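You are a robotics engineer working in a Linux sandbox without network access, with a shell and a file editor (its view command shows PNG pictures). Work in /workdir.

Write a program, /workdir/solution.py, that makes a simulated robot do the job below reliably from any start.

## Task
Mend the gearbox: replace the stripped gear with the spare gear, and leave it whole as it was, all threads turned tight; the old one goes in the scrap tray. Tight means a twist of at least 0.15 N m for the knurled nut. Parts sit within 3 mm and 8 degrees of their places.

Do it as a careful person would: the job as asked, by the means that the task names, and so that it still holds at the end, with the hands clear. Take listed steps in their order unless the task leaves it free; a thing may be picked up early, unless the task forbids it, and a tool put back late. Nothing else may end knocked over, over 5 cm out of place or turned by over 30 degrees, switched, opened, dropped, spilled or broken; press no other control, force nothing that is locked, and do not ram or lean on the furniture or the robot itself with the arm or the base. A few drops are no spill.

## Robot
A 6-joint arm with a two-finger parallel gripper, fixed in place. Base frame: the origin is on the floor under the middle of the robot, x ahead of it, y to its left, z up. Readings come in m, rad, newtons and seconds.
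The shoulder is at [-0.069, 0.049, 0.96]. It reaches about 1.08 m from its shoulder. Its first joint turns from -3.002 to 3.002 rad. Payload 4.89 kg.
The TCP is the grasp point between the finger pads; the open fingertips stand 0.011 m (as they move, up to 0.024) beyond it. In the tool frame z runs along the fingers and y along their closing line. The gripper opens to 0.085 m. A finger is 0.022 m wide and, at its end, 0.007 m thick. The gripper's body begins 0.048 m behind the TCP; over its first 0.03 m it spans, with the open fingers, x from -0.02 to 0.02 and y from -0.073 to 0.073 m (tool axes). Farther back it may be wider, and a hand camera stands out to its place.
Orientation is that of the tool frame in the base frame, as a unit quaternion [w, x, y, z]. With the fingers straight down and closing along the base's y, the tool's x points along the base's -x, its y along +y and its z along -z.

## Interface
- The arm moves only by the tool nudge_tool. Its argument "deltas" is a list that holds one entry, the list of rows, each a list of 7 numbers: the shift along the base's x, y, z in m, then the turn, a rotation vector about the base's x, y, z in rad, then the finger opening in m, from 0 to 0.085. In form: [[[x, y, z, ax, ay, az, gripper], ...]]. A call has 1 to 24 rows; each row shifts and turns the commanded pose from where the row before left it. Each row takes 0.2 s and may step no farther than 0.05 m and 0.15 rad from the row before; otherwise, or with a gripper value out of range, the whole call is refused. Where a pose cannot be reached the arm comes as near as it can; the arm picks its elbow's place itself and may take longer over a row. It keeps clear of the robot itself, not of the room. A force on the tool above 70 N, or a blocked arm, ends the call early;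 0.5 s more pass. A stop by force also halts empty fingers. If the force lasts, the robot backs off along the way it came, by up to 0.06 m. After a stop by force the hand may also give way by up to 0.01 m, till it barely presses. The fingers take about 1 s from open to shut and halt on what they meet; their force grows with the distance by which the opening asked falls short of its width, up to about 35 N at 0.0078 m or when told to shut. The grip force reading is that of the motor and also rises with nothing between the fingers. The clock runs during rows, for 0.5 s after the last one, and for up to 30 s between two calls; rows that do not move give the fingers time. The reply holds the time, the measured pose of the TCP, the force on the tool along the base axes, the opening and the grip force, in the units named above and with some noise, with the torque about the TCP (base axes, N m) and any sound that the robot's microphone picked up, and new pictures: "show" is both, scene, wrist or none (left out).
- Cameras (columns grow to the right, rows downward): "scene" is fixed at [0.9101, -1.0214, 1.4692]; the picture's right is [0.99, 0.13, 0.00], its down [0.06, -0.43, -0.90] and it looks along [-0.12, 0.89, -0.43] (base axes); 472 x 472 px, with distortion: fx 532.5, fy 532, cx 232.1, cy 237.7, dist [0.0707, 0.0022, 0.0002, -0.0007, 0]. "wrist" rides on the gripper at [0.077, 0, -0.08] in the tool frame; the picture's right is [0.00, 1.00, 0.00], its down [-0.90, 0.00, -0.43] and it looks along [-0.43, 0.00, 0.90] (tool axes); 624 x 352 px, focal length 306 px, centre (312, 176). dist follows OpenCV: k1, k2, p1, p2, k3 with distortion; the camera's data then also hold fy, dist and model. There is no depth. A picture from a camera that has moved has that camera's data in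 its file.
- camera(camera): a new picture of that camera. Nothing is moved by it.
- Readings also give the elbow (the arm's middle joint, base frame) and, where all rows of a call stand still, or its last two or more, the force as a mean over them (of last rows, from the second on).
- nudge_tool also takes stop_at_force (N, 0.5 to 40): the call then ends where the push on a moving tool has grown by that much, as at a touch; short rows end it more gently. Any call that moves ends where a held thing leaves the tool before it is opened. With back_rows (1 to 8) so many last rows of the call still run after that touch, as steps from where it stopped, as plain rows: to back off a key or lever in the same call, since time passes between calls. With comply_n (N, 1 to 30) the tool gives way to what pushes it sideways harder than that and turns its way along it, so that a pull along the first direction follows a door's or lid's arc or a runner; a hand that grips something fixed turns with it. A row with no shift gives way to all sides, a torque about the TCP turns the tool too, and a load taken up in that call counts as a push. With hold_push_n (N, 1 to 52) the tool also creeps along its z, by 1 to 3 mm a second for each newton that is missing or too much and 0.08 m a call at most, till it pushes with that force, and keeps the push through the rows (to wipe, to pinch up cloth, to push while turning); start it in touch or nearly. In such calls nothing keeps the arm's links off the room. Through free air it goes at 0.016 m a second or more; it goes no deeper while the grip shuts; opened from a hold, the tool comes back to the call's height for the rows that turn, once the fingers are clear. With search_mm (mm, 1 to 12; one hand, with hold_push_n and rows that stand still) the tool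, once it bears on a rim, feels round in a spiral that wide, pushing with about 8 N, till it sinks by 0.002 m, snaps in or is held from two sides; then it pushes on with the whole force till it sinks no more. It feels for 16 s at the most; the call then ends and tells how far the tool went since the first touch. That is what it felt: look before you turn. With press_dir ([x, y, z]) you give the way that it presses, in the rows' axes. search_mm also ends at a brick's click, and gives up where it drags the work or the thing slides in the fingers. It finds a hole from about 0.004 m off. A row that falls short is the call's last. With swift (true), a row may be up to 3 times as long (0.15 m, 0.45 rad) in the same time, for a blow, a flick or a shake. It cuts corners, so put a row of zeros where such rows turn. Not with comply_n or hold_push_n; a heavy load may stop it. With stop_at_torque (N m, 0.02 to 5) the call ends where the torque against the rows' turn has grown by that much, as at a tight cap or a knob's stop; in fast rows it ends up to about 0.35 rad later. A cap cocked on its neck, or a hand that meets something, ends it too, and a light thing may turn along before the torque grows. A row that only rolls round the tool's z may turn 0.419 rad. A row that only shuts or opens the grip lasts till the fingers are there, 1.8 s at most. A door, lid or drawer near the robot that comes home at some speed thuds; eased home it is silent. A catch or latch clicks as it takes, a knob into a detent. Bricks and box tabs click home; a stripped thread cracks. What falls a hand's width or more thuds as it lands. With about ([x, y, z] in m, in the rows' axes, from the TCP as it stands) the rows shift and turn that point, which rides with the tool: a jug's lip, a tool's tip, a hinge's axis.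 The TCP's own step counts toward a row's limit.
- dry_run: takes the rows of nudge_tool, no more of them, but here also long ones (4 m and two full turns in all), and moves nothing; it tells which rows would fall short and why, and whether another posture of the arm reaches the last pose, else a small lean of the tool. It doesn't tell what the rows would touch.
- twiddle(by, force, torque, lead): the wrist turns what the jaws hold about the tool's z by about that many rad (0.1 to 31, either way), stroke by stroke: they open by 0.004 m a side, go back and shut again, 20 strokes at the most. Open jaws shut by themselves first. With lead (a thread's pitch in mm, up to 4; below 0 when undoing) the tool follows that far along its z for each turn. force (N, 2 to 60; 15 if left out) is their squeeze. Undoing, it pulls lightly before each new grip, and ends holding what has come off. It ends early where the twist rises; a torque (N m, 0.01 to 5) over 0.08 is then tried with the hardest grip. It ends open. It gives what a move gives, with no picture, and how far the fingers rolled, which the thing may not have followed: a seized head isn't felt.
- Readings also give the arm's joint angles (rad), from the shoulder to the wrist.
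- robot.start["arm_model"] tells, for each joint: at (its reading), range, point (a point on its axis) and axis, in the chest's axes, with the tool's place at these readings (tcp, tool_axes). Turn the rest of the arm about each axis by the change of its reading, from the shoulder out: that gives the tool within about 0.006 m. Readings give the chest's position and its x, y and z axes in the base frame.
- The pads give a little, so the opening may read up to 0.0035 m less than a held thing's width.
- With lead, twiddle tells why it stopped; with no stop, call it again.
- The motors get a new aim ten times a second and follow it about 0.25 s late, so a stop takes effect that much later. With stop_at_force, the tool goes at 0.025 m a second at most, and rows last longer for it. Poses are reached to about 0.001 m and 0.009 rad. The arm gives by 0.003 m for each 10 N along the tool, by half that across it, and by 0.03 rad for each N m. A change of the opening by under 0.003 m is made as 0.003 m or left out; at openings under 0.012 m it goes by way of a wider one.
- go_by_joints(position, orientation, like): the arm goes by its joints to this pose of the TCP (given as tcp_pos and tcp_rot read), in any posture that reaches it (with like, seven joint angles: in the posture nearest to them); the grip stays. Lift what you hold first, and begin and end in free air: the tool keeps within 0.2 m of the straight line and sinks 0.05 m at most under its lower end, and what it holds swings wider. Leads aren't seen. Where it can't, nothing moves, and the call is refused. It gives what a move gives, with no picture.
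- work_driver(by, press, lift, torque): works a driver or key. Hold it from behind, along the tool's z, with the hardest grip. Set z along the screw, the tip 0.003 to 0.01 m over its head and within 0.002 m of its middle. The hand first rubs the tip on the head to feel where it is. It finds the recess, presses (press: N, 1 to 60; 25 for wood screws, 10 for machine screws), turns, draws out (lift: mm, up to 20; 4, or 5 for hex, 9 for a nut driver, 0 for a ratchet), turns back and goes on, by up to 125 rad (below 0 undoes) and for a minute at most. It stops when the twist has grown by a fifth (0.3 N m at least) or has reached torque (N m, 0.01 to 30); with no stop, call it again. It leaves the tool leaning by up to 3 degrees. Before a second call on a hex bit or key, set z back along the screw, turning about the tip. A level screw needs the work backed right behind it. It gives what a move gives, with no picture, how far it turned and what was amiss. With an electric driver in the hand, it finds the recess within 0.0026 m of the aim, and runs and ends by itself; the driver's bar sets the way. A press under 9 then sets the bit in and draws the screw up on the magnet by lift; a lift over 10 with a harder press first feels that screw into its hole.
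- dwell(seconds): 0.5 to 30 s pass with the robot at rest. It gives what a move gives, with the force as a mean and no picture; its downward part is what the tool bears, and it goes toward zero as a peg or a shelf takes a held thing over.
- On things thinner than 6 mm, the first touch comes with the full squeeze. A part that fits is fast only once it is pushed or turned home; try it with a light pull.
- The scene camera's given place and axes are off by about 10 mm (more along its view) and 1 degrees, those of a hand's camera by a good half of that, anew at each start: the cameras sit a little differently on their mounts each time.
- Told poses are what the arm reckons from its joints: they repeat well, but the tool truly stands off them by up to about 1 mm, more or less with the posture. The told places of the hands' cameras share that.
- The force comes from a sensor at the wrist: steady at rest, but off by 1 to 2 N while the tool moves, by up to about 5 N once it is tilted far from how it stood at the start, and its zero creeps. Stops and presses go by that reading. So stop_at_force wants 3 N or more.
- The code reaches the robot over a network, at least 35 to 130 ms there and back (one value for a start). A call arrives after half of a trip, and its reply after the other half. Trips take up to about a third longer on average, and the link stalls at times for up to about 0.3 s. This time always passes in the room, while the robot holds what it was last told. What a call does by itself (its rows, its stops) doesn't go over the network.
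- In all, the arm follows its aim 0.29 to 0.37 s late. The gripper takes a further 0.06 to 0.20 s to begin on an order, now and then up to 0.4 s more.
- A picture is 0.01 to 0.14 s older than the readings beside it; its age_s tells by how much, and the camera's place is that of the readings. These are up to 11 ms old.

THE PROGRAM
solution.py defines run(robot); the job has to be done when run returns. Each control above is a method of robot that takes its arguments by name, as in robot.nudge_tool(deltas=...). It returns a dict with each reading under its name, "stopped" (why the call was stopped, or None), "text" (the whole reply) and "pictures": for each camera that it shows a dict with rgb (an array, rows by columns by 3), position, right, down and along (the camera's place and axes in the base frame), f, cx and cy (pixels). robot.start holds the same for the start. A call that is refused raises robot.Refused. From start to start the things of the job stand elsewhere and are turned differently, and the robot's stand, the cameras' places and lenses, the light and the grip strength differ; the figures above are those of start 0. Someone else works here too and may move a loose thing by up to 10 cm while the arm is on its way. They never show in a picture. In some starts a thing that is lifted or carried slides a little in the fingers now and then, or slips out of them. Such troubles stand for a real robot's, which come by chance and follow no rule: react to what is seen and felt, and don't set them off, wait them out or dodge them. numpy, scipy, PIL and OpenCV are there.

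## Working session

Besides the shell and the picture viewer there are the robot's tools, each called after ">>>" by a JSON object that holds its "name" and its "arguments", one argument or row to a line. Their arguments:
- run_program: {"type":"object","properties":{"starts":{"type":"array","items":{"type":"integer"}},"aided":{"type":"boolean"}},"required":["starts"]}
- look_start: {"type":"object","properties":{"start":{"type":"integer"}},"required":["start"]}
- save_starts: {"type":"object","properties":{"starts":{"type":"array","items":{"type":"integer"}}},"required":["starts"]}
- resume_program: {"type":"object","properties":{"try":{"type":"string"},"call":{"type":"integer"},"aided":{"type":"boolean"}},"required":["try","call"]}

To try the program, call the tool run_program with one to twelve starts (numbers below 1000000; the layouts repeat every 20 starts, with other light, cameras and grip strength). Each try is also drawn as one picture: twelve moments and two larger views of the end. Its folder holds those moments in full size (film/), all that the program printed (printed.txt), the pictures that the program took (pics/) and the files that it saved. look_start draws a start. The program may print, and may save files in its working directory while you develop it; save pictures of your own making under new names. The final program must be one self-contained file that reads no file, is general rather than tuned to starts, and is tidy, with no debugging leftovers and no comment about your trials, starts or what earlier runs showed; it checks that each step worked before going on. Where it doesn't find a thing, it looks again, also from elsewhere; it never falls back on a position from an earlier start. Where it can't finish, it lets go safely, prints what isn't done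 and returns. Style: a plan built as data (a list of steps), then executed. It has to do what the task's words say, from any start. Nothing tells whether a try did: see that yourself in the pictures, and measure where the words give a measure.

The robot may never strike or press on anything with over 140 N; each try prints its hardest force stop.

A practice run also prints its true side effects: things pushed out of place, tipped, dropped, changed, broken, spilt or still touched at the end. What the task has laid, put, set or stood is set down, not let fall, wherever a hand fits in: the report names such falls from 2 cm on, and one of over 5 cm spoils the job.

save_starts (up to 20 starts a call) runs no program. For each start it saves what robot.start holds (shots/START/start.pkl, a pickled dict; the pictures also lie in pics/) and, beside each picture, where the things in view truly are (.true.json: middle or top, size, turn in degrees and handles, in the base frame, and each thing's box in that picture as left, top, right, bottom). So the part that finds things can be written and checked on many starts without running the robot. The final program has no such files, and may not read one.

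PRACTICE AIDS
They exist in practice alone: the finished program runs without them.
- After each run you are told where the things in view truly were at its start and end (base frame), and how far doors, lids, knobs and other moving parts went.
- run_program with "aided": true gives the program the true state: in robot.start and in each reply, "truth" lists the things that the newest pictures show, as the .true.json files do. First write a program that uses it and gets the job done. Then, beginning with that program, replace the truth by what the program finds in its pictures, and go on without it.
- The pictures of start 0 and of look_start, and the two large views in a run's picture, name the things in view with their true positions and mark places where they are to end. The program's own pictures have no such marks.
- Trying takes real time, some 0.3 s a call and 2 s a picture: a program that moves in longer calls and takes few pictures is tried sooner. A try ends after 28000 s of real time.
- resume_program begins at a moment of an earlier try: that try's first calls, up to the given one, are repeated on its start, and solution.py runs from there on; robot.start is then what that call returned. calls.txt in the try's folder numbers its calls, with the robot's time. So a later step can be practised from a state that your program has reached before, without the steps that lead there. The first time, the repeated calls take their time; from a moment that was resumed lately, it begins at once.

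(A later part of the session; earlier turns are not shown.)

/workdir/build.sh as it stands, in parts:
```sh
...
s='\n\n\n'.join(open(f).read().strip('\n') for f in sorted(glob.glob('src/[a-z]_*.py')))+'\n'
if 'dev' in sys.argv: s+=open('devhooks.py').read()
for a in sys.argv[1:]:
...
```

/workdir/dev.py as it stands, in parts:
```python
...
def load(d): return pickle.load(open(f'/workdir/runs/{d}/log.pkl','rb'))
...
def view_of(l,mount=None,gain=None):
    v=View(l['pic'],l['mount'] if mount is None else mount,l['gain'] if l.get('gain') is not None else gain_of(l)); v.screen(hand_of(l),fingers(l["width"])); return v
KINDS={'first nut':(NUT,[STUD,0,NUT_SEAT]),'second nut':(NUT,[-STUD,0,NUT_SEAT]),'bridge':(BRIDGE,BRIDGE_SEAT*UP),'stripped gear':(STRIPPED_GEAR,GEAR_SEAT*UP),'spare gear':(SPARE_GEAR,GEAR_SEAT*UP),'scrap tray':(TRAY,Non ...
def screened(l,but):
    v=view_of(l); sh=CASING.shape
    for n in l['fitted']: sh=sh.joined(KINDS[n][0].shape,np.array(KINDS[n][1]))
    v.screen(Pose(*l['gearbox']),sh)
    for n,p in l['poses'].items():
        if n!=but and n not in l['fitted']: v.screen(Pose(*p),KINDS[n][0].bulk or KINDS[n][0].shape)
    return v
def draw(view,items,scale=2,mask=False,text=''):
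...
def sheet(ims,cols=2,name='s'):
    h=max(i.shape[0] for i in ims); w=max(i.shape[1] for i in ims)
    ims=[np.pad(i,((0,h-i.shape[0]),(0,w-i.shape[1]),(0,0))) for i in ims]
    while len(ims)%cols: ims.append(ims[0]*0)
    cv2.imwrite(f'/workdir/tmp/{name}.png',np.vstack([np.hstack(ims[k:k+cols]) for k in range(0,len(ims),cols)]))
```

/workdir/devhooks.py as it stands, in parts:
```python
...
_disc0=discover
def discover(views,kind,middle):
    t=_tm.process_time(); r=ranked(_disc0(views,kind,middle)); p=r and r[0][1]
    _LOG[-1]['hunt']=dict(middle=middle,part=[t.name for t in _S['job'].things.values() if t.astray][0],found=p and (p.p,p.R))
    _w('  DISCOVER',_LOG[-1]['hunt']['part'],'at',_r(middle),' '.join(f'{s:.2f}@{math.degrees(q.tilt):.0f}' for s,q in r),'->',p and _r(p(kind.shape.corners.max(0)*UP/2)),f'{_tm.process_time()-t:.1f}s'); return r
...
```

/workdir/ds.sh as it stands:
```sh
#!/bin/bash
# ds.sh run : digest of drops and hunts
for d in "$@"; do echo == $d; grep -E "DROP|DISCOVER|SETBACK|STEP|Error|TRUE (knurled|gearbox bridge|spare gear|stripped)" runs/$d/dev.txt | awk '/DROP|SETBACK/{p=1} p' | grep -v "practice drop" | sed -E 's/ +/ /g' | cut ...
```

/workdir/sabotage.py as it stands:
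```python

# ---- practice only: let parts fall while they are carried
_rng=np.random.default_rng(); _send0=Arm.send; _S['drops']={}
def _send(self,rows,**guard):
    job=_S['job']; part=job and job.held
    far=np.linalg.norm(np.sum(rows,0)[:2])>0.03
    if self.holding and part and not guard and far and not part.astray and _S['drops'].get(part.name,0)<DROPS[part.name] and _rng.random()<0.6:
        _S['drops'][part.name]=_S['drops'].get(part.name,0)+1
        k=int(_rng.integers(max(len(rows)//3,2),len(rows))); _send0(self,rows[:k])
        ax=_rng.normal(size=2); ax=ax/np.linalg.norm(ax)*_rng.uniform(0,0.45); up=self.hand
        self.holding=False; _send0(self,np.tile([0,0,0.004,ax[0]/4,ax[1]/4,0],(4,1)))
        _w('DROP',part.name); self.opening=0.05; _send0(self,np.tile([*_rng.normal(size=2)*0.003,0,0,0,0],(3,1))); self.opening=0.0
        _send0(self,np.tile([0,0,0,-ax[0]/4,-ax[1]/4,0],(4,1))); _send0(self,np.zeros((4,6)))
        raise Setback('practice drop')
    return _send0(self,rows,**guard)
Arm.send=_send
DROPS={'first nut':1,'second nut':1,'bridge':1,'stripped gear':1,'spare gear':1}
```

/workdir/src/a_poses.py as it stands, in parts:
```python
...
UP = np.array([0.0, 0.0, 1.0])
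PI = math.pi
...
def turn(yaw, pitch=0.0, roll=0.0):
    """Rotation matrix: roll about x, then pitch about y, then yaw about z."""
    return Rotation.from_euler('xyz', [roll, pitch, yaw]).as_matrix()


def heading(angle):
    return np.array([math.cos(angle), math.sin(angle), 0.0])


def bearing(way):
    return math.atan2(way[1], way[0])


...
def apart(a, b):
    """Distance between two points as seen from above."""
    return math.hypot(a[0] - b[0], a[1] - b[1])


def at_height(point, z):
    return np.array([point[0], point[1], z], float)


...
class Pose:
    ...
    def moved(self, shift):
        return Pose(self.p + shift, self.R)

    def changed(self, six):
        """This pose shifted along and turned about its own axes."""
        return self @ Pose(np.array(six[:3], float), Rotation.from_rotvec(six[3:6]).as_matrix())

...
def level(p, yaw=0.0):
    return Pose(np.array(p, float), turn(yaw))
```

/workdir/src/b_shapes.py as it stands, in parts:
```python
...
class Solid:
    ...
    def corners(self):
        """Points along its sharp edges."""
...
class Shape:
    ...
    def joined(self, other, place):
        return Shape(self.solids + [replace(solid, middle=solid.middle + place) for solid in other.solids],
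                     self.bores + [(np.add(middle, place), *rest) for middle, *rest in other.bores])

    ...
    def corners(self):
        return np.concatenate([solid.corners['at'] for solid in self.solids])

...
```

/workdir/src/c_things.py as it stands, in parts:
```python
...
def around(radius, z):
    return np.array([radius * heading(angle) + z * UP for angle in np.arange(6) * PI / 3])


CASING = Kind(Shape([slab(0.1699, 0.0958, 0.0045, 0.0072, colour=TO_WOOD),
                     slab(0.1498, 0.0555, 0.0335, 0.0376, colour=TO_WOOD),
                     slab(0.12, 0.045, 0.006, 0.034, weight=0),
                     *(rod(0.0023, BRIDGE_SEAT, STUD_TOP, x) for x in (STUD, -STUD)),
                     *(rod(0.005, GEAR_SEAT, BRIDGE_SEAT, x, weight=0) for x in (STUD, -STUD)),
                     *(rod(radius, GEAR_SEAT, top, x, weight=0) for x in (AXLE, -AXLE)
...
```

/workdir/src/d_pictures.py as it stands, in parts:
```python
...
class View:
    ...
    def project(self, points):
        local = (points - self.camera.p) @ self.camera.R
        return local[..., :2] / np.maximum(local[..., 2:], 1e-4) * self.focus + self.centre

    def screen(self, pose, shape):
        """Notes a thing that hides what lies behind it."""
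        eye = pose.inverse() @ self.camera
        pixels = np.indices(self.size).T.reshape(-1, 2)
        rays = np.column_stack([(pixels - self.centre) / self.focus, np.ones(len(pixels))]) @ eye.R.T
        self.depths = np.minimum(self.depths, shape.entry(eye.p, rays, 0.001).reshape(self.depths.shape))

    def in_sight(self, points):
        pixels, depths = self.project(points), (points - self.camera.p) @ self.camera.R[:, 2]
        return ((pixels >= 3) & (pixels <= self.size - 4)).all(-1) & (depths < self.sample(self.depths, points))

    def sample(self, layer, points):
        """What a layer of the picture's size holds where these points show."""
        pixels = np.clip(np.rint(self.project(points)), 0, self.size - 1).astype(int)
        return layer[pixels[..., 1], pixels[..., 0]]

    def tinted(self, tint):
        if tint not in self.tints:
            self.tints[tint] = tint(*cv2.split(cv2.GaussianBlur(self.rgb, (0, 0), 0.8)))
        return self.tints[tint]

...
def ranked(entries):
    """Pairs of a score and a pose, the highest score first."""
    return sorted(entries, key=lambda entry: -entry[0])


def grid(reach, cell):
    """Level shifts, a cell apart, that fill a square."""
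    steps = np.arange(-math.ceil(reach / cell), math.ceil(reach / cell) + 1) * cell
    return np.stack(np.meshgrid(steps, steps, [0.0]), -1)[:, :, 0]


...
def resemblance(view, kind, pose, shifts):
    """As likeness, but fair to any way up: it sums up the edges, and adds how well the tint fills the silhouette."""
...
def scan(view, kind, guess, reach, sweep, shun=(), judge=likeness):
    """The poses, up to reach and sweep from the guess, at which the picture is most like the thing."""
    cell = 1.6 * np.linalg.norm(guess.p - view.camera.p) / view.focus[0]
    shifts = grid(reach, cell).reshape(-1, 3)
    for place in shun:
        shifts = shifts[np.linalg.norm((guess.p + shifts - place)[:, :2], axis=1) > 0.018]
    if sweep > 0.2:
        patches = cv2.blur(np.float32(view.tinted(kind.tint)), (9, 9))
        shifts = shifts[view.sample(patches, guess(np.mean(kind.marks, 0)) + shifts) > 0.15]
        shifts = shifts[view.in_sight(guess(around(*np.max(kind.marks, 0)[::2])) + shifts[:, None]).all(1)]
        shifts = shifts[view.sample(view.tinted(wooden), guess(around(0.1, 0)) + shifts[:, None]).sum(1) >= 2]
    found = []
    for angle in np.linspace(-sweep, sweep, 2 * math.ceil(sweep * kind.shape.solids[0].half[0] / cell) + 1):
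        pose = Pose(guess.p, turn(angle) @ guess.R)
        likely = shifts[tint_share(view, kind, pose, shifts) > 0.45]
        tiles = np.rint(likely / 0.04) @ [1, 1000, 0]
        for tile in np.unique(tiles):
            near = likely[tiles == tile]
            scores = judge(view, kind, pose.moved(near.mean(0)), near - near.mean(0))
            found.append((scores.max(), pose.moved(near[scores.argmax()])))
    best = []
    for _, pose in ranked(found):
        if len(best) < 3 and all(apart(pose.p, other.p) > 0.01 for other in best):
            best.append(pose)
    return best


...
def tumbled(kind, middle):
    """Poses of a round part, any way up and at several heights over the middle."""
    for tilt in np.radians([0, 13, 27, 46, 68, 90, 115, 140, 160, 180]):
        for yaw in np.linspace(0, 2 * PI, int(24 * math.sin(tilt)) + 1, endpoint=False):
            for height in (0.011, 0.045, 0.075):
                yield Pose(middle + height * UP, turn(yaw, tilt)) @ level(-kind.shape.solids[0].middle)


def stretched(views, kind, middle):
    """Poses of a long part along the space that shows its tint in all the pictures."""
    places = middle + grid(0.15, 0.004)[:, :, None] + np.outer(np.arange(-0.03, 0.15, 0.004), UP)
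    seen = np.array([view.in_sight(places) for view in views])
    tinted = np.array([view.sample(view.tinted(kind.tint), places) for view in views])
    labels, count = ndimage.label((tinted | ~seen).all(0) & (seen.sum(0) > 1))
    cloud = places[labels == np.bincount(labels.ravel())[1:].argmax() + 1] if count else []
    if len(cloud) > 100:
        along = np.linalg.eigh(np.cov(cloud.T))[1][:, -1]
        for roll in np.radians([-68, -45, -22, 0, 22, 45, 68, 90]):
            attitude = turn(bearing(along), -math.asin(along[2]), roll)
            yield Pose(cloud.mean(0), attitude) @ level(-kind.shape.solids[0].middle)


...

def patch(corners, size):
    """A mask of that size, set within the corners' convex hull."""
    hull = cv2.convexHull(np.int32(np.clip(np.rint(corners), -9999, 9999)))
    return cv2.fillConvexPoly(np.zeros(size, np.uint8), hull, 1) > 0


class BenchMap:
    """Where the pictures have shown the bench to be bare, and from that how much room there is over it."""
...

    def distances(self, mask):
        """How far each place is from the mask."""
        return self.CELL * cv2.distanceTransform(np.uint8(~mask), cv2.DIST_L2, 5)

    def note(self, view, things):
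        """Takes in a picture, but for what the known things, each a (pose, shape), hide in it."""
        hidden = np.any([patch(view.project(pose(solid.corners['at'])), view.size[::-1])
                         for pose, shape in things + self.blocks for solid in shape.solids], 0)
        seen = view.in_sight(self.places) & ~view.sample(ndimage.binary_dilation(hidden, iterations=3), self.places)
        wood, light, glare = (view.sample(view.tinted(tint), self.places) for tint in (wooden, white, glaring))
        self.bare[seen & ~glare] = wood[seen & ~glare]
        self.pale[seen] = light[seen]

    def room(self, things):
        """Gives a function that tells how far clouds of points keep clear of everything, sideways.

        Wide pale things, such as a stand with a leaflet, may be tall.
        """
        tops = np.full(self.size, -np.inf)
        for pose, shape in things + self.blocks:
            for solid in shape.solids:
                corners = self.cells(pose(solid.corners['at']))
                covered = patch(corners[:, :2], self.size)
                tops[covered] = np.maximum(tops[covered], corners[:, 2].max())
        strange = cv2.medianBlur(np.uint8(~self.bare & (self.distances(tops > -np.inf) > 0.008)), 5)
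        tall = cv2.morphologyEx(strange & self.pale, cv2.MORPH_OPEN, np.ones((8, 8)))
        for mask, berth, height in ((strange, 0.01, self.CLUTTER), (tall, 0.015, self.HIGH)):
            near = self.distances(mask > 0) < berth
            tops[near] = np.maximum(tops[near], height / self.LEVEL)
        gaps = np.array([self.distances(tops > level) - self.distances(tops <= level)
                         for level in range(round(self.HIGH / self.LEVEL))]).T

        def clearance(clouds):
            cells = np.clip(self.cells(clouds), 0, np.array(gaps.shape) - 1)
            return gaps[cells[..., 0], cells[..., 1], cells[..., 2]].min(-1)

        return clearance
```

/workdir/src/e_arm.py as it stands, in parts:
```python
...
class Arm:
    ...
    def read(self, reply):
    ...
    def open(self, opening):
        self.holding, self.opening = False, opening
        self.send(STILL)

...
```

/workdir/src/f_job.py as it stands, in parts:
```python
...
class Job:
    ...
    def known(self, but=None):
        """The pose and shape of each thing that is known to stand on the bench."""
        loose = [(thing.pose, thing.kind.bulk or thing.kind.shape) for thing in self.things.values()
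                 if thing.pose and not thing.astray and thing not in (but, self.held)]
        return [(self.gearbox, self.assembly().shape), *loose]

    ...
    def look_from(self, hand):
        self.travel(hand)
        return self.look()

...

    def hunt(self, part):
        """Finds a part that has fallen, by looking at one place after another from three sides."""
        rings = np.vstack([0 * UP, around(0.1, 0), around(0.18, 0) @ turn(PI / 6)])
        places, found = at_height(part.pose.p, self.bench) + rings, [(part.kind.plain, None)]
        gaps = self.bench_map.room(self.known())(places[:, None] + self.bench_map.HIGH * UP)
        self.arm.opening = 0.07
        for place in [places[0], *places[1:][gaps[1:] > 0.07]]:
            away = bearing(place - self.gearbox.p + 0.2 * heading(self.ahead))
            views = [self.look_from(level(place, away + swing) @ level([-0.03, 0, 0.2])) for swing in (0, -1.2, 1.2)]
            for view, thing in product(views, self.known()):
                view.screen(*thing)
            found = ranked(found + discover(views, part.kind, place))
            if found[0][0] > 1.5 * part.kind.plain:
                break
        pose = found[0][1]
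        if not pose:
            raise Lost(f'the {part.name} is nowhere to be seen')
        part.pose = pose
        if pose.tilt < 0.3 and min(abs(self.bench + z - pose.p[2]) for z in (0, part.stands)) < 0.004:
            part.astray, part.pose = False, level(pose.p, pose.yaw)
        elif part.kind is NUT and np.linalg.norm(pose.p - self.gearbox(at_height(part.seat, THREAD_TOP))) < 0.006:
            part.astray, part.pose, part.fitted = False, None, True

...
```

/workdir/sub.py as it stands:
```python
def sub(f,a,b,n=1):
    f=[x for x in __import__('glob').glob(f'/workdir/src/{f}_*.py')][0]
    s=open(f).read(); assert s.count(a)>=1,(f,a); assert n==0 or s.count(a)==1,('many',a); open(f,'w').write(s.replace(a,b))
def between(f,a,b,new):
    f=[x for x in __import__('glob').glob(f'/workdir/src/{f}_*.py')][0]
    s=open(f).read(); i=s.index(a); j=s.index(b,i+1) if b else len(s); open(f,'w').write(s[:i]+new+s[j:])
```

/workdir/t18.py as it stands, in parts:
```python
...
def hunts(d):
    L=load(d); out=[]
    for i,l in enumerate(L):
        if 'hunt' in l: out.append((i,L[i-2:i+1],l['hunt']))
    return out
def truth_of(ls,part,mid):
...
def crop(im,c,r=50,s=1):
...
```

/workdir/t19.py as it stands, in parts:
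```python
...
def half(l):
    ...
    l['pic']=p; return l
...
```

```bash
cd /workdir; ./ds.sh 021_start81 021_start87 021_start96 | cut -c1-135
```

```text
== 021_start81
[258.5] SETBACK it slipped out of the fingers
[264.3] TRUE knurled nut (0.562, 0.686, 0.76) -79.0 43 
[273.8] DISCOVER second nut at [543.4, 681.6, 749.8] 0.78@45 0.78@46 0.77@47 -> [562.6, 685.8, 758.7] 12.9s
[326.7] TRUE knurled nut (0.586, 0.712, 0.757) -85.0 0 
[336.1] DISCOVER second nut at [586.8, 712.1, 749.8] 1.32@2 1.32@1 1.32@4 -> [586.4, 712.7, 756.6] 11.8s
[366.9] TRUE knurled nut (0.586, 0.712, 0.758) -85.0 0 in hand [-0.3, -0.0, -17.5]
[383.9] TRUE knurled nut (0.623, 0.69, 0.757) -96.0 0 
[383.9] STEP lift off the bridge
[405.1] DROP bridge
[416.1] TRUE gearbox bridge (0.557, 0.67, 0.762) 15.0 6 
[416.1] TRUE knurled nut (0.624, 0.69, 0.758) -102.0 4 
[425.6] DISCOVER bridge at [547.3, 687.5, 749.8] 2.04@8 2.03@9 2.03@8 -> [557.6, 669.9, 761.9] 4.2s
[473.9] TRUE gearbox bridge (0.512, 0.682, 0.754) 10.0 0 
[473.9] TRUE knurled nut (0.624, 0.69, 0.757) -102.0 0 
[483.4] DISCOVER bridge at [514.0, 681.2, 749.8] 1.99@6 1.98@4 1.98@5 -> [513.2, 682.4, 753.7] 4.3s
[509.1] TRUE gearbox bridge (0.513, 0.682, 0.754) 10.0 0 in hand [-0.2, 0.4, -20.6]
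[528.4] TRUE gearbox bridge (0.409, 0.745, 0.754) 115.0 0 
[528.4] STEP put the stripped gear in the scrap tray
[545.7] DROP stripped gear
[557.4] TRUE stripped gear (0.698, 0.705, 0.763) -89.0 140 
[566.9] DISCOVER stripped gear at [596.9, 613.2, 749.8] 0.24@91 0.22@131 0.21@114 -> [586.1, 593.1, 786.5] 52.5s
[610.4] DISCOVER stripped gear at [696.9, 613.2, 749.8] 0.23@105 0.21@104 0.19@79 -> [672.3, 608.3, 805.6] 74.8s
[653.8] DISCOVER stripped gear at [646.9, 699.8, 749.8] 0.44@59 0.38@108 0.37@97 -> [721.8, 776.5, 770.1] 76.4s
[696.6] DISCOVER stripped gear at [546.9, 699.8, 749.8] 0.28@117 0.26@90 0.26@97 -> [539.6, 637.3, 768.6] 64.1s
[739.6] DISCOVER stripped gear at [496.9, 613.2, 749.8] 0.28@97 0.22@104 0.21@72 -> [458.3, 692.8, 767.5] 60.1s
[783.5] DISCOVER stripped gear at [546.9, 526.6, 749.8] 0.39@133 0.37@85 0.36@144 -> [584.5, 590.3, 785.8] 47.4s
[827.3] DISCOVER stripped gear at [646.9, 526.6, 749.8] 0.44@132 0.34@57 0.30@70 -> [586.9, 592.3, 788.2] 47.8s
[870.7] DISCOVER stripped gear at [752.8, 523.2, 749.8] 0.35@39 0.33@142 0.33@147 -> [812.0, 481.3, 765.2] 64.8s
[918.4] DISCOVER stripped gear at [752.8, 703.2, 749.8] 0.52@137 0.51@115 0.50@108 -> [758.3, 730.9, 762.2] 54.1s
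[918.4] SETBACK the stripped gear is out of reach
[972.9] DISCOVER stripped gear at [760.9, 738.0, 749.8] 0.58@139 0.55@24 0.53@29 -> [696.3, 797.9, 764.5] 46.9s
[972.9] SETBACK the stripped gear is out of reach
[1027.1] DISCOVER stripped gear at [692.4, 791.9, 749.8] 0.65@130 0.64@126 0.63@139 -> [694.9, 801.3, 764.2] 53.4s
[1027.1] SETBACK the stripped gear is out of reach
[1081.5] DISCOVER stripped gear at [691.0, 793.8, 749.8] 0.66@139 0.66@139 0.62@53 -> [694.7, 800.5, 763.6] 56.4s
[1081.5] SETBACK the stripped gear is out of reach
[1135.7] DISCOVER stripped gear at [688.8, 796.2, 749.8] 0.65@139 0.65@133 0.64@138 -> [693.3, 802.8, 762.3] 56.1s
[1135.7] SETBACK the stripped gear is out of reach
[1189.9] DISCOVER stripped gear at [692.0, 795.7, 749.8] 0.64@40 0.63@140 0.62@83 -> [692.1, 798.5, 767.0] 48.5s
[1189.9] SETBACK the stripped gear is out of reach
[1245.2] DISCOVER stripped gear at [697.8, 802.7, 749.8] 0.64@134 0.63@139 0.62@139 -> [695.2, 801.3, 763.1] 45.1s
[1245.2] SETBACK the stripped gear is out of reach
[1245.2] STEP take the hand away
== 021_start87
[139.5] DROP first nut
[150.4] TRUE knurled nut (0.799, 0.443, 0.757) -101.0 0 
[159.2] DISCOVER first nut at [731.5, 295.6, 749.1] 0.22@128 0.12@53 0.11@126 -> [782.3, 338.3, 845.0] 6.2s
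[179.2] DISCOVER first nut at [831.5, 295.6, 749.1] 0.31@155 0.30@37 0.29@159 -> [865.1, 249.4, 770.3] 8.1s
[200.6] DISCOVER first nut at [781.5, 382.2, 749.1] 1.20@5 1.17@0 1.17@1 -> [799.6, 440.8, 756.8] 10.9s
[226.7] TRUE knurled nut (0.8, 0.443, 0.758) -100.0 0 in hand [1.5, 0.9, -16.1]
[243.5] TRUE knurled nut (0.779, 0.421, 0.757) -142.0 0 
[243.5] STEP unscrew the second nut
[331.2] TRUE gearbox bridge (0.667, 0.337, 0.815) -57.0 0 
[331.2] TRUE knurled nut (0.631, 0.392, 0.836) -52.0 1 in hand [0.3, -0.0, -17.3]
[331.2] TRUE stripped gear (0.667, 0.337, 0.799) -57.0 0 
[347.4] TRUE knurled nut (0.581, 0.43, 0.757) -116.0 0 
[347.4] STEP lift off the bridge
[375.8] TRUE gearbox bridge (0.778, 0.359, 0.754) -42.0 0 
[375.8] STEP put the stripped gear in the scrap tray
[390.7] TRUE stripped gear (0.577, 0.538, 0.886) 47.0 0 in hand [-1.8, 0.6, -25.3]
[393.8] DROP stripped gear
[402.7] TRUE stripped gear (0.569, 0.569, 0.765) 43.0 0 
[411.5] DISCOVER stripped gear at [557.6, 575.0, 749.1] 1.48@1 1.48@2 1.47@4 -> [569.7, 567.3, 763.4] 55.3s
[459.8] TRUE stripped gear (0.581, 0.54, 0.886) -16.0 3 in hand [0.5, 0.3, -25.9]
[473.8] TRUE stripped gear (0.558, 0.588, 0.765) -17.0 0 
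[473.8] STEP put the spare gear on the axle
[488.7] TRUE spare gear (0.857, 0.247, 0.771) -34.0 0 in hand [-0.1, 0.4, -27.0]
[495.8] TRUE spare gear (0.703, 0.358, 0.86) -107.0 0 in hand [0.3, -0.0, -26.8]
[498.1] TRUE spare gear (0.668, 0.336, 0.86) -107.0 0 in hand [0.4, 0.1, -26.7]
[516.2] TRUE spare gear (0.667, 0.337, 0.799) -107.0 0 
[516.2] STEP put the bridge back
[535.9] TRUE gearbox bridge (0.7, 0.359, 0.855) -57.0 0 in hand [-1.5, -0.1, -20.0]
 _w('STEP',words); ok=_carry0(job,words,*a); _S.setdefault('times',[]).append(round(_S['t'])); return ok
ValueError: low >= high
== 021_start96
[251.3] DROP second nut
[264.1] TRUE knurled nut (0.65, 0.485, 0.757) -80.0 180 
[273.2] DISCOVER second nut at [680.2, 475.5, 747.8] 1.35@174 1.34@174 1.34@175 -> [651.0, 484.5, 756.0] 8.5s
[323.9] TRUE knurled nut (0.729, 0.429, 0.757) 7.0 180 
[332.9] DISCOVER second nut at [716.0, 430.9, 747.8] 1.51@177 1.51@180 1.50@177 -> [730.3, 429.2, 755.7] 8.5s
[388.5] TRUE knurled nut (0.792, 0.374, 0.762) -158.0 90 
[397.5] DISCOVER second nut at [787.6, 377.1, 747.8] 0.89@91 0.89@90 0.88@89 -> [792.4, 373.8, 759.7] 9.7s
[447.5] TRUE knurled nut (0.79, 0.374, 0.76) -172.0 44 
[456.5] DISCOVER second nut at [787.2, 378.2, 747.8] 0.77@47 0.77@46 0.76@45 -> [790.6, 374.5, 757.8] 9.5s
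[505.3] TRUE knurled nut (0.796, 0.38, 0.757) 179.0 0 
[514.4] DISCOVER second nut at [795.5, 379.9, 747.8] 1.37@6 1.37@3 1.36@5 -> [796.7, 380.0, 756.8] 11.7s
[544.9] TRUE knurled nut (0.796, 0.38, 0.758) 179.0 1 in hand [-0.1, -0.1, -16.1]
[560.9] TRUE knurled nut (0.793, 0.377, 0.757) -170.0 0 
[560.9] STEP lift off the bridge
[588.6] TRUE gearbox bridge (0.757, 0.531, 0.754) -97.0 0 
[588.6] STEP put the stripped gear in the scrap tray
[602.0] DROP stripped gear
[612.2] TRUE stripped gear (0.78, 0.654, 0.761) -100.0 180 
[621.2] DISCOVER stripped gear at [663.7, 574.5, 747.8] 0.44@97 0.43@83 0.35@18 -> [667.1, 619.2, 783.1] 45.1s
[664.4] DISCOVER stripped gear at [763.7, 574.5, 747.8] 0.36@16 0.34@94 0.30@16 -> [724.1, 533.1, 760.5] 82.8s
[707.4] DISCOVER stripped gear at [713.7, 661.1, 747.8] 0.56@161 0.56@164 0.54@126 -> [781.4, 655.7, 761.1] 66.7s
[756.4] TRUE stripped gear (0.556, 0.687, 0.901) -98.0 166 in hand [-3.2, 0.2, -19.4]
[772.5] TRUE stripped gear (0.524, 0.732, 0.765) -100.0 180 
[784.4] DISCOVER stripped gear at [527.9, 736.8, 747.8] 1.16@171 1.15@168 1.15@167 -> [525.1, 732.8, 762.5] 53.6s
[784.4] STEP put the spare gear on the axle
[839.0] DROP spare gear
[849.0] TRUE spare gear (0.822, 0.459, 0.761) -70.0 0 
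[858.2] DISCOVER spare gear at [830.4, 465.1, 747.8] 1.84@1 1.83@1 1.83@1 -> [822.4, 459.1, 759.3] 17.6s
[899.3] TRUE spare gear (0.625, 0.586, 0.861) -17.0 0 in hand [-0.2, -0.4, -23.6]
[901.6] TRUE spare gear (0.664, 0.581, 0.861) -17.0 0 in hand [-0.3, -0.4, -24.1]
[920.5] TRUE spare gear (0.664, 0.581, 0.799) -17.0 0 
[920.5] STEP put the bridge back
[945.7] DROP bridge
[955.8] TRUE spare gear (0.664, 0.581, 0.799) -20.0 0 
[955.8] TRUE gearbox bridge (0.742, 0.514, 0.754) -119.0 0 
[964.8] DISCOVER bridge at [661.4, 565.6, 747.8] 1.72@1 1.72@1 1.72@3 -> [743.0, 514.3, 752.2] 4.4s
[986.1] TRUE gearbox bridge (0.743, 0.514, 0.754) -119.0 0 in hand [0.5, -0.0, -18.1]
[995.2] TRUE gearbox bridge (0.705, 0.576, 0.854) 83.0 0 in hand [0.1, -0.3, -18.4]
[997.6] TRUE gearbox bridge (0.664, 0.581, 0.854) 82.0 0 in hand [-0.1, 0.3, -18.5]
[1017.8] TRUE gearbox bridge (0.664, 0.582, 0.815) 82.0 0 
[1017.8] STEP screw the first nut tight
[1033.9] TRUE knurled nut (0.595, 0.665, 0.758) -104.0 1 in hand [-0.0, 0.3, -15.2]
[1039.1] DROP first nut
[1049.9] TRUE knurled nut (0.589, 0.662, 0.757) -66.0 180 
[1058.9] DISCOVER first nut at [634.4, 654.4, 747.8] 1.49@177 1.49@180 1.49@177 -> [589.9, 661.8, 756.4] 12.2s
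[1110.9] TRUE knurled nut (0.573, 0.612, 0.762) 52.0 90 
[1119.9] DISCOVER first nut at [575.3, 623.7, 747.8] 0.82@91 0.79@90 0.51@128 -> [573.2, 611.2, 760.5] 11.2s
[1167.9] TRUE knurled nut (0.566, 0.624, 0.757) 135.0 0 
[1176.9] DISCOVER first nut at [567.3, 623.0, 747.8] 1.36@5 1.35@4 1.35@4 -> [567.3, 623.7, 756.3] 11.7s
[1205.2] TRUE knurled nut (0.567, 0.624, 0.758) 136.0 1 in hand [0.4, 0.2, -15.2]
[1212.2] TRUE knurled nut (0.666, 0.675, 0.859) 36.0 1 in hand [0.6, 0.2, -15.2]
[1214.7] TRUE knurled nut (0.672, 0.646, 0.858) 36.0 1 in hand [0.5, -0.4, -15.2]
[1307.4] TRUE spare gear (0.664, 0.582, 0.799) -20.0 0 
[1307.4] TRUE gearbox bridge (0.665, 0.582, 0.815) 82.0 0 
[1307.4] TRUE knurled nut (0.674, 0.647, 0.826) 12.0 0 in hand [0.6, 0.4, -45.2]
[1307.4] STEP screw the second nut tight
[1322.3] TRUE knurled nut (0.794, 0.377, 0.758) -170.0 1 in hand [-0.1, -0.1, -14.6]
[1328.8] TRUE knurled nut (0.661, 0.556, 0.858) 141.0 1 in hand [-0.5, 0.4, -14.8]
[1331.2] TRUE knurled nut (0.655, 0.517, 0.858) 141.0 1 in hand [-0.3, 0.1, -15.2]
[1423.0] TRUE spare gear (0.665, 0.581, 0.799) -20.0 0 
[1423.0] TRUE knurled nut (0.656, 0.516, 0.826) 121.0 0 in hand [0.2, 0.1, -45.5]
[1423.0] STEP take the hand away
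```

```bash
cd /workdir && ./ds.sh 021_start84 021_start90 021_start93 | cut -c1-135 | awk '/^==/{n=0} n++<26'
```

```text
== 021_start84
[147.8] DROP first nut
[159.0] TRUE knurled nut (0.733, 0.285, 0.757) 44.0 180 
[168.1] DISCOVER first nut at [748.1, 339.5, 749.7] 1.36@166 1.34@169 1.34@168 -> [733.2, 284.9, 758.8] 10.9s
[218.7] TRUE knurled nut (0.609, 0.422, 0.757) 11.0 180 
[227.8] DISCOVER first nut at [596.1, 440.3, 749.7] 1.28@172 1.27@169 1.27@171 -> [608.7, 423.2, 758.6] 8.7s
[277.7] TRUE knurled nut (0.525, 0.448, 0.762) -51.0 90 
[286.8] DISCOVER first nut at [531.5, 448.0, 749.7] 0.53@94 0.53@93 0.42@85 -> [524.2, 448.9, 763.0] 7.8s
[309.7] DISCOVER first nut at [631.5, 448.0, 749.7] 0.52@23 0.51@29 0.50@25 -> [661.0, 438.0, 832.4] 7.1s
[330.3] DISCOVER first nut at [581.5, 534.6, 749.7] 0.14@48 0.13@47 0.12@49 -> [643.4, 582.6, 829.5] 6.0s
[349.7] DISCOVER first nut at [481.5, 534.6, 749.7] -> [] 2.4s
[365.6] DISCOVER first nut at [431.5, 448.0, 749.7] -> [] 2.3s
[384.8] DISCOVER first nut at [687.3, 358.0, 749.7] -> [] 2.1s
[400.4] DISCOVER first nut at [687.3, 538.0, 749.7] 0.61@56 0.50@56 0.47@56 -> [758.0, 571.8, 761.6] 7.3s
[421.0] DISCOVER first nut at [531.5, 628.0, 749.7] -> [] 2.2s
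[436.6] DISCOVER first nut at [375.6, 538.0, 749.7] -> [] 2.5s
[455.1] DISCOVER first nut at [375.6, 358.0, 749.7] 0.18@21 0.16@68 0.15@68 -> [392.4, 310.6, 758.7] 8.6s
[480.0] SETBACK the fingers did not shut on it
[495.1] DISCOVER first nut at [759.5, 573.0, 749.7] 0.78@69 0.77@70 0.76@70 -> [797.6, 562.3, 760.2] 13.1s
[523.2] SETBACK the fingers did not shut on it
[539.2] DISCOVER first nut at [796.7, 560.8, 749.7] 0.77@67 0.77@67 0.75@65 -> [798.7, 562.0, 760.8] 13.3s
[570.0] SETBACK the fingers did not shut on it
[586.3] DISCOVER first nut at [799.2, 562.2, 749.7] 0.76@65 0.74@69 0.53@105 -> [798.0, 562.2, 761.5] 13.3s
[612.2] SETBACK the fingers did not shut on it
[628.5] DISCOVER first nut at [798.1, 562.1, 749.7] 0.72@66 0.56@101 0.50@114 -> [791.6, 567.0, 761.0] 12.8s
[657.4] SETBACK the fingers did not shut on it
== 021_start90
[249.9] DROP second nut
[262.1] TRUE knurled nut (0.648, 0.945, 0.757) -116.0 0 
[271.2] DISCOVER second nut at [600.8, 602.4, 751.6] 0.25@49 0.24@49 0.24@47 -> [658.6, 650.0, 830.9] 7.5s
[293.2] DISCOVER second nut at [700.8, 602.4, 751.6] 0.45@57 0.45@58 0.45@68 -> [718.3, 671.8, 765.4] 8.6s
[315.8] DISCOVER second nut at [650.8, 689.0, 751.6] 0.53@63 0.52@29 0.49@59 -> [691.3, 710.1, 765.2] 10.3s
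[340.0] DISCOVER second nut at [550.8, 689.0, 751.6] 0.18@56 0.17@127 0.17@125 -> [600.6, 740.9, 820.2] 7.7s
[361.7] DISCOVER second nut at [500.8, 602.4, 751.6] -0.04@50 -0.05@58 -0.06@130 -> [571.7, 686.7, 799.3] 4.7s
[381.3] DISCOVER second nut at [550.8, 515.8, 751.6] 0.17@130 0.15@102 0.14@56 -> [617.9, 577.2, 792.5] 4.6s
[400.6] DISCOVER second nut at [650.8, 515.8, 751.6] 0.30@128 0.28@130 0.27@129 -> [696.9, 579.4, 839.4] 5.9s
[420.9] DISCOVER second nut at [756.7, 512.4, 751.6] 0.22@47 0.20@45 0.19@114 -> [804.6, 449.8, 797.2] 7.0s
[444.1] DISCOVER second nut at [756.7, 692.4, 751.6] 0.77@60 0.77@59 0.75@59 -> [732.9, 695.0, 763.9] 15.2s
[473.5] SETBACK the fingers did not shut on it
[491.2] DISCOVER second nut at [731.4, 693.6, 751.6] 0.73@58 0.72@57 0.59@59 -> [733.9, 694.9, 764.4] 18.3s
[522.7] SETBACK the fingers did not shut on it
[540.2] DISCOVER second nut at [732.8, 693.0, 751.6] 0.77@58 0.76@58 0.73@57 -> [726.2, 702.7, 762.5] 16.3s
[571.3] SETBACK the fingers did not shut on it
[588.4] DISCOVER second nut at [723.0, 699.2, 751.6] 0.71@57 0.71@60 0.53@34 -> [726.1, 702.1, 763.9] 19.8s
[623.4] SETBACK the fingers did not shut on it
[640.5] DISCOVER second nut at [724.4, 700.8, 751.6] 0.77@59 0.76@58 0.72@57 -> [727.1, 702.0, 764.2] 20.1s
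[675.8] SETBACK the fingers did not shut on it
[692.9] DISCOVER second nut at [724.8, 699.2, 751.6] 0.75@58 0.75@58 0.73@62 -> [729.0, 702.1, 761.8] 16.3s
[725.2] SETBACK the fingers did not shut on it
[743.1] DISCOVER second nut at [727.7, 700.0, 751.6] 0.71@57 0.64@53 0.57@56 -> [729.5, 701.0, 764.1] 16.7s
[774.9] SETBACK the fingers did not shut on it
[774.9] STEP take the hand away
== 021_start93
[147.9] DROP first nut
[159.9] TRUE knurled nut (0.799, 0.536, 0.757) -94.0 180 
[168.9] DISCOVER first nut at [685.1, 355.2, 749.8] 0.36@140 0.22@55 0.20@48 -> [763.0, 295.6, 775.5] 10.0s
[193.1] DISCOVER first nut at [785.1, 355.2, 749.8] 0.44@154 0.44@153 0.42@17 -> [776.7, 300.4, 774.0] 8.3s
[215.1] DISCOVER first nut at [735.1, 441.8, 749.8] 0.29@46 0.28@48 0.27@132 -> [787.5, 484.4, 825.3] 11.1s
[240.2] DISCOVER first nut at [635.1, 441.8, 749.8] 0.28@63 0.24@127 0.23@47 -> [702.3, 509.0, 772.7] 9.9s
[264.4] DISCOVER first nut at [585.1, 355.2, 749.8] 0.09@121 -0.01@112 -0.12@112 -> [631.0, 407.1, 845.5] 5.8s
[285.1] DISCOVER first nut at [735.1, 268.6, 749.8] 0.48@145 0.45@141 0.45@146 -> [776.3, 298.4, 774.2] 11.3s
[309.9] DISCOVER first nut at [841.0, 445.2, 749.8] 0.76@69 0.75@68 0.74@65 -> [904.9, 414.1, 761.9] 14.0s
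[342.8] SETBACK the arm was held up (stopped in row 1: the held thing left the tool; the commanded pose is now the measured one)
[362.3] DISCOVER first nut at [906.7, 410.9, 749.8] 0.80@61 0.80@61 0.77@61 -> [911.5, 417.2, 759.5] 17.1s
[402.7] SETBACK it slipped out of the fingers
[422.1] DISCOVER first nut at [910.6, 414.8, 749.8] 0.83@66 0.82@66 0.80@67 -> [913.5, 420.8, 759.4] 15.5s
[458.6] SETBACK the arm was held up (stopped in row 1: the held thing left the tool; the commanded pose is now the measured one)
[478.2] DISCOVER first nut at [912.3, 419.3, 749.8] 0.78@60 0.78@60 0.75@60 -> [916.5, 421.4, 759.6] 16.8s
[525.0] SETBACK it slipped out of the fingers
[540.4] DISCOVER first nut at [700.9, 455.9, 749.8] 0.44@58 0.44@59 0.43@61 -> [755.7, 441.3, 763.1] 14.0s
[568.8] DISCOVER first nut at [800.9, 455.9, 749.8] 0.53@68 0.51@68 0.49@69 -> [766.1, 434.3, 761.0] 15.7s
[598.2] DISCOVER first nut at [750.9, 542.5, 749.8] 0.69@68 0.68@68 0.68@67 -> [727.7, 559.7, 762.1] 20.4s
[633.2] SETBACK the fingers did not shut on it
[648.5] DISCOVER first nut at [729.6, 560.9, 749.8] 0.64@80 0.64@74 0.64@71 -> [729.9, 559.6, 760.3] 25.6s
[688.0] SETBACK the fingers did not shut on it
[703.2] DISCOVER first nut at [731.3, 561.0, 749.8] 0.71@77 0.69@76 0.69@77 -> [731.2, 559.5, 760.9] 26.8s
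[743.6] SETBACK the fingers did not shut on it
[743.6] STEP take the hand away
```

```bash
cd /workdir && cat > t25.py <<'EOF'
from t18 import *
ims=[]
for a in sys.argv[1:]:
    d,k=a.split(':'); i,ls,h=hunts(d)[int(k)]; p=Pose(*h['found']); kind=KINDS[h['part']][0]
    for l in ls[:2]:
        v=screened(l,h['part']); c=v.project(p(kind.shape.solids[0].middle)); ims.append(crop(draw(v,[(kind.shape,p)],2),c,50,2))
    m=cv2.resize(v.tinted(kind.tint).astype(np.uint8)*255,None,fx=2,fy=2,interpolation=0)[:,:,None].repeat(3,2); ims.append(crop(m,c,50,2))
sheet(ims,6)
EOF
python t25.py 021_start84:{2,3,8,12} 021_start90:{2,8} 021_start93:{6,12} 021_start81:{6,12,13} 021_start96:7
```

```text
(no output)
```

View /workdir/tmp/s.png

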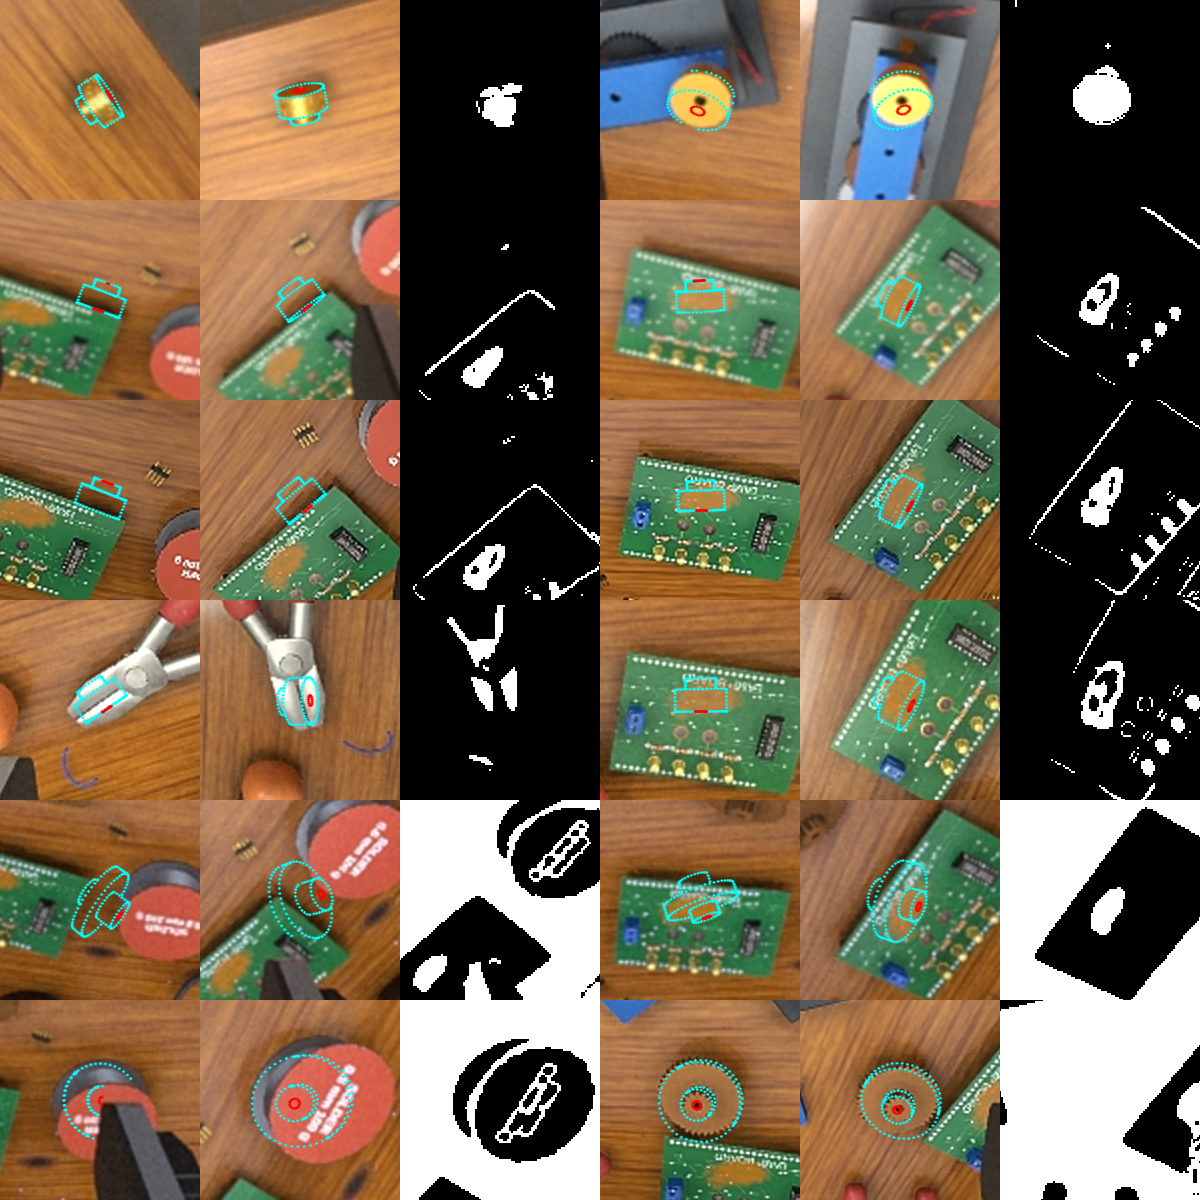

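```bash
cd /workdir && python - <<'EOF'
from sub import *
between('d','def stretched(','def patch(','''def patches(views, tint, places, least):
    """The groups of places, the largest first, that show the tint in all pictures that see them, and in so many."""
    seen = np.array([view.in_sight(places) for view in views])
    tinted = np.array([view.sample(view.tinted(tint) & ~view.tinted(wooden), places) for view in views])
    labels, _ = ndimage.label((tinted | ~seen).all(0) & (seen.sum(0) >= least))
    sizes = np.bincount(labels.ravel())
    return [places[labels == label] for label in np.argsort(-sizes) if label and sizes[label] > 10]


def stretched(views, kind, middle):
    """Poses of a long part along the space that shows its tint."""
    places = middle + grid(0.15, 0.004)[:, :, None] + np.outer(np.arange(-0.03, 0.15, 0.004), UP)
    for cloud in patches(views, kind.tint, places, 2)[:2]:
        along = np.linalg.eigh(np.cov(cloud.T))[1][:, -1]
        for roll in np.radians([-68, -45, -22, 0, 22, 45, 68, 90]):
            attitude = turn(bearing(along), -math.asin(along[2]), roll)
            yield Pose(cloud.mean(0), attitude) @ level(-kind.shape.solids[0].middle)


def discover(views, kind, middle, bench_map):
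    """Likely poses, each after its score, of a part that lies any way up near a point on the bench.

    A pose scores less where something else lay before, and where it does not rest on the bench.
    """
    def merit(view, kind, pose, shifts):
        return resemblance(view, kind, pose, shifts) - np.minimum(0.8 * bench_map.at(covered, pose(core) + shifts), 0.4)

    def best_shifted(pose, shifts):
        scores = np.mean([merit(view, kind, pose, shifts) for view in views], 0)
        pose = pose.moved(shifts[scores.argmax()])
        over = pose(kind.shape.corners)[:, 2].min() - middle[2]
        return scores.max() - 50 * max(min(over, 0.004) - 0.0015, -over - 0.0015, 0), pose

    core, covered, found = kind.shape.solids[0].middle, cv2.blur(np.float32(~bench_map.bare), (11, 11)), []
    for guess in stretched(views, kind, middle) if kind.period else tumbled(kind, middle):
        for pose in scan(views[0], kind, guess, 0.03 if kind.period else 0.06, 0, judge=merit):
            found.append(best_shifted(pose, np.outer(np.linspace(-0.1, 0.1, 41), pose(core) - views[0].camera.p)))
    cube = 0.001 * np.array(list(product(range(-2, 3), repeat=3)))
    nudges = 0.0024 * np.vstack([0 * UP, np.eye(3), -np.eye(3)]) / kind.shape.solids[0].half[[1, 0, 0]]
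    for count, step in ((20, 1), (15, 1), (10, 1), (10, 0.5), (5, 0.5), (3, 0.25)):
        found = [ranked(best_shifted(pose.changed([*core, *nudge]) @ level(-core), step * cube)
                        for nudge in step * nudges)[0] for _, pose in ranked(found)[:count]]
    return found


''')
sub('d','''    def distances(self, mask):''','''    def at(self, layer, points):
        """What a layer of the map's size holds under these points."""
        cells = np.clip(self.cells(points), 0, self.size[0] - 1)
        return layer[cells[..., 1], cells[..., 0]]

    def clues(self, views, tint):
        """A few places that were bare and now show the tint."""
        return [cloud.mean(0) - 0.008 * UP for cloud in patches(views, tint, self.places + 0.008 * UP, 1)
                if self.at(self.bare, cloud).mean() > 0.7][:2]

    def distances(self, mask):''')
sub('d',"def patch(corners, size):","def hull_mask(corners, size):")
sub('d',"np.any([patch(view","np.any([hull_mask(view")
sub('d',"covered = patch(corners","covered = hull_mask(corners")
sub('d',"        patches = cv2.blur(np.float32(view.tinted(kind.tint)), (9, 9))\n        shifts = shifts[view.sample(patches,","        blurred = cv2.blur(np.float32(view.tinted(kind.tint)), (9, 9))\n        shifts = shifts[view.sample(blurred,")
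between('f','    def hunt(','        pose = found[0][1]','''    def hunt(self, part):
        """Finds a part that has fallen, by looking at one place after another from three sides."""
        rings = np.vstack([0 * UP, around(0.1, 0), around(0.18, 0) @ turn(PI / 6)])
        places, visited, found = list(at_height(part.pose.p, self.bench) + rings), [], [(part.kind.plain, None)]
        clearance, self.arm.opening = self.bench_map.room(self.known()), 0.07
        while places and len(visited) < 20 and found[0][0] < 1.3 * part.kind.plain:
            place = places[0]
            away = bearing(place - self.gearbox.p + 0.2 * heading(self.ahead))
            views = [self.look_from(level(place, away + swing) @ level([-0.03, 0, 0.2])) for swing in (0, -1.2, 1.2)]
            for view, thing in product(views, self.known()):
                view.screen(*thing)
            found = ranked(found + discover(views, part.kind, place, self.bench_map))
            visited.append(place)
            places = [place for place in self.bench_map.clues(views, part.kind.tint) + places
                      if all(apart(place, other) > 0.04 for other in visited)
                      and clearance(place + [self.bench_map.HIGH * UP]) > 0.07]
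''')
s=open('devhooks.py').read().replace("def discover(views,kind,middle):","def discover(views,kind,middle,bm):").replace("_disc0(views,kind,middle)","_disc0(views,kind,middle,bm)")
open('devhooks.py','w').write(s)
s=open('sabotage.py').read().replace("far=np.linalg","far=len(rows)>3 and np.linalg"); open('sabotage.py','w').write(s)
EOF
cat > t24.py <<'EOF'
from t18 import *
import t18
def known_of(l,but=None):
    sh=CASING.shape
    for n in l['fitted']: sh=sh.joined(KINDS[n][0].shape,np.array(KINDS[n][1]))
    return [(Pose(*l['gearbox']),sh)]+[(Pose(*p),KINDS[n][0].bulk or KINDS[n][0].shape) for n,p in l['poses'].items() if n!=but and n not in l['fitted'] and n!=l['held']]
def map_of(d):
    L=load(d); j=[i for i,l in enumerate(L) if l['tag'].startswith('survey')][0]; l0=L[j]; bm=BenchMap(l0['gearbox'][0])
    for l in L[1:j+2]: bm.note(view_of(l,l0['mount']),known_of(l0))
    for l in L[j+2:j+5]:
        if 'hunt' not in l['tag'] and not l['held']: bm.note(view_of(l),known_of(l))
    return bm
if __name__=='__main__':
  ims=[]
  for a in sys.argv[2:]:
    d,k=a.split(':'); k=int(k); bm=map_of(d)
    i,ls,h=hunts(d)[k]; o=truth_of(ls,h['part'],h['middle']); kind=KINDS[h['part']][0]
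    views=[screened(l,h['part']) for l in ls]; t=time.time()
    res=ranked(t18.discover(views,kind,h["middle"],bm)); cl=[(c[:2]*1000).round().tolist() for c in bm.clues(views,kind.tint)]
    if not res: print(a,'none',cl); continue
    p=res[0][1]
    print(a[4:],h['part'],o and (o['centre'],o['tilt']),'->',p(kind.shape.corners.max(0)*UP/2)*1000,' '.join(f'{s:.2f}@{math.degrees(q.tilt):.0f}' for s,q in res),cl,round(time.time()-t),flush=True)
    for v in views: ims.append(crop(draw(v,[(kind.shape,p)],2),v.project(p(kind.shape.solids[0].middle)),50,2))
  sheet(ims,6,sys.argv[1])
EOF
(timeout 570 python t24.py sa 021_start84:{2,3,8,12} 021_start90:{0,2,8} 021_start93:{0,2,6,10,12} 021_start87:0 021_start81:{0,2} 021_start96:{2,3} > tmp/a.txt 2>&1 &) ; timeout 560 python t24.py sb 021_start81:{6,12,10,13} 021_start96:{5,7}; cat tmp/a.txt
```

```text
start81:6 stripped gear ([0.698, 0.705, 0.763], 140) -> [722.54 736.21 767.11] 0.46@128 0.43@52 0.35@51 [[471.0, 617.0], [900.0, 834.0]] 74
start81:12 stripped gear ([0.698, 0.705, 0.763], 140) -> [750.54 702.85 767.04] 0.44@121 0.42@127 0.41@54 [[940.0, 931.0], [1009.0, 885.0]] 53
start81:10 stripped gear ([0.698, 0.705, 0.763], 140) -> [721.79 515.5  765.16] 0.24@138 0.24@143 0.23@144 [[689.0, 960.0], [703.0, 867.0]] 50
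start81:13 stripped gear ([0.698, 0.705, 0.763], 140) -> [741.23 712.45 767.11] 0.44@125 0.44@127 0.44@126 [[986.0, 908.0], [981.0, 518.0]] 45
start96:5 stripped gear ([0.78, 0.654, 0.761], 180) -> [727.13 509.6  761.99] 0.34@123 0.29@22 0.27@12 [[842.0, 798.0], [676.0, 430.0]] 42
start96:7 stripped gear ([0.78, 0.654, 0.761], 180) -> [781.43 655.68 761.09] 0.56@161 0.56@164 0.55@149 [[516.0, 580.0], [976.0, 662.0]] 60
start84:2 first nut ([0.525, 0.448, 0.762], 90) -> [524.16 448.87 762.98] 0.53@94 0.53@93 0.42@85 [] 8
start84:3 first nut ([0.663, 0.438, 0.826], 0) -> [690.17 505.24 835.88] 0.06@128 0.04@47 0.03@133 [[522.0, 448.0]] 6
start84:8 first nut ([0.663, 0.438, 0.826], 0) -> [759.6  566.43 764.59] 0.45@55 0.41@55 0.34@62 [[954.0, 574.0], [520.0, 447.0]] 7
start84:12 first nut ([0.663, 0.438, 0.826], 0) -> [772.11 553.34 764.27] 0.34@67 0.33@81 0.33@81 [[519.0, 447.0], [570.0, 458.0]] 12
start90:0 second nut ([0.691, 0.397, 0.757], 0) -> [658.57 650.03 830.85] 0.25@49 0.24@47 0.22@126 [[888.0, 664.0], [878.0, 680.0]] 8
start90:2 second nut ([0.648, 0.945, 0.757], 0) -> [703.87 678.14 808.18] 0.36@75 0.36@75 0.32@75 [[487.0, 587.0], [884.0, 695.0]] 10
start90:8 second nut ([0.648, 0.945, 0.757], 0) -> [706.15 663.71 828.86] 0.37@74 0.34@69 0.32@69 [[511.0, 543.0]] 15
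start93:0 first nut ([0.569, 0.409, 0.826], 0) -> [726.82 300.41 767.38] 0.26@62 0.20@71 0.19@71 [] 10
start93:2 first nut ([0.799, 0.536, 0.757], 180) -> [708.86 522.66 806.79] 0.37@109 0.27@112 0.23@115 [[542.0, 358.0], [791.0, 713.0]] 11
start93:6 first nut ([0.799, 0.536, 0.757], 180) -> [882.6  416.61 786.99] 0.55@106 0.53@104 0.53@106 [[942.0, 714.0]] 15
start93:10 first nut ([0.799, 0.536, 0.757], 180) -> [755.68 441.33 763.11] 0.44@58 0.44@59 0.43@61 [[927.0, 281.0], [775.0, 448.0]] 12
start93:12 first nut ([0.799, 0.536, 0.757], 180) -> [797.07 534.79 761.84] 0.39@51 0.38@55 0.38@47 [[560.0, 447.0], [782.0, 432.0]] 18
start87:0 first nut ([0.632, 0.393, 0.826], 0) -> [782.34 338.31 844.95] 0.22@128 0.12@53 0.11@126 [[962.0, 451.0], [994.0, 433.0]] 6
start81:0 second nut ([0.562, 0.686, 0.76], 43) -> [562.6  685.83 758.72] 0.78@45 0.78@46 0.77@47 [[906.0, 742.0], [848.0, 784.0]] 12
start81:2 bridge ([0.557, 0.67, 0.762], 6) -> [557.62 669.89 761.85] 2.02@8 2.01@9 2.01@8 [[547.0, 668.0]] 4
start96:2 second nut ([0.792, 0.374, 0.762], 90) -> [792.41 373.8  759.68] 0.89@91 0.89@90 0.88@89 [[992.0, 658.0], [599.0, 651.0]] 9
start96:3 second nut ([0.79, 0.374, 0.76], 44) -> [790.57 374.47 757.83] 0.77@47 0.77@46 0.76@45 [[994.0, 658.0], [599.0, 650.0]] 8
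```

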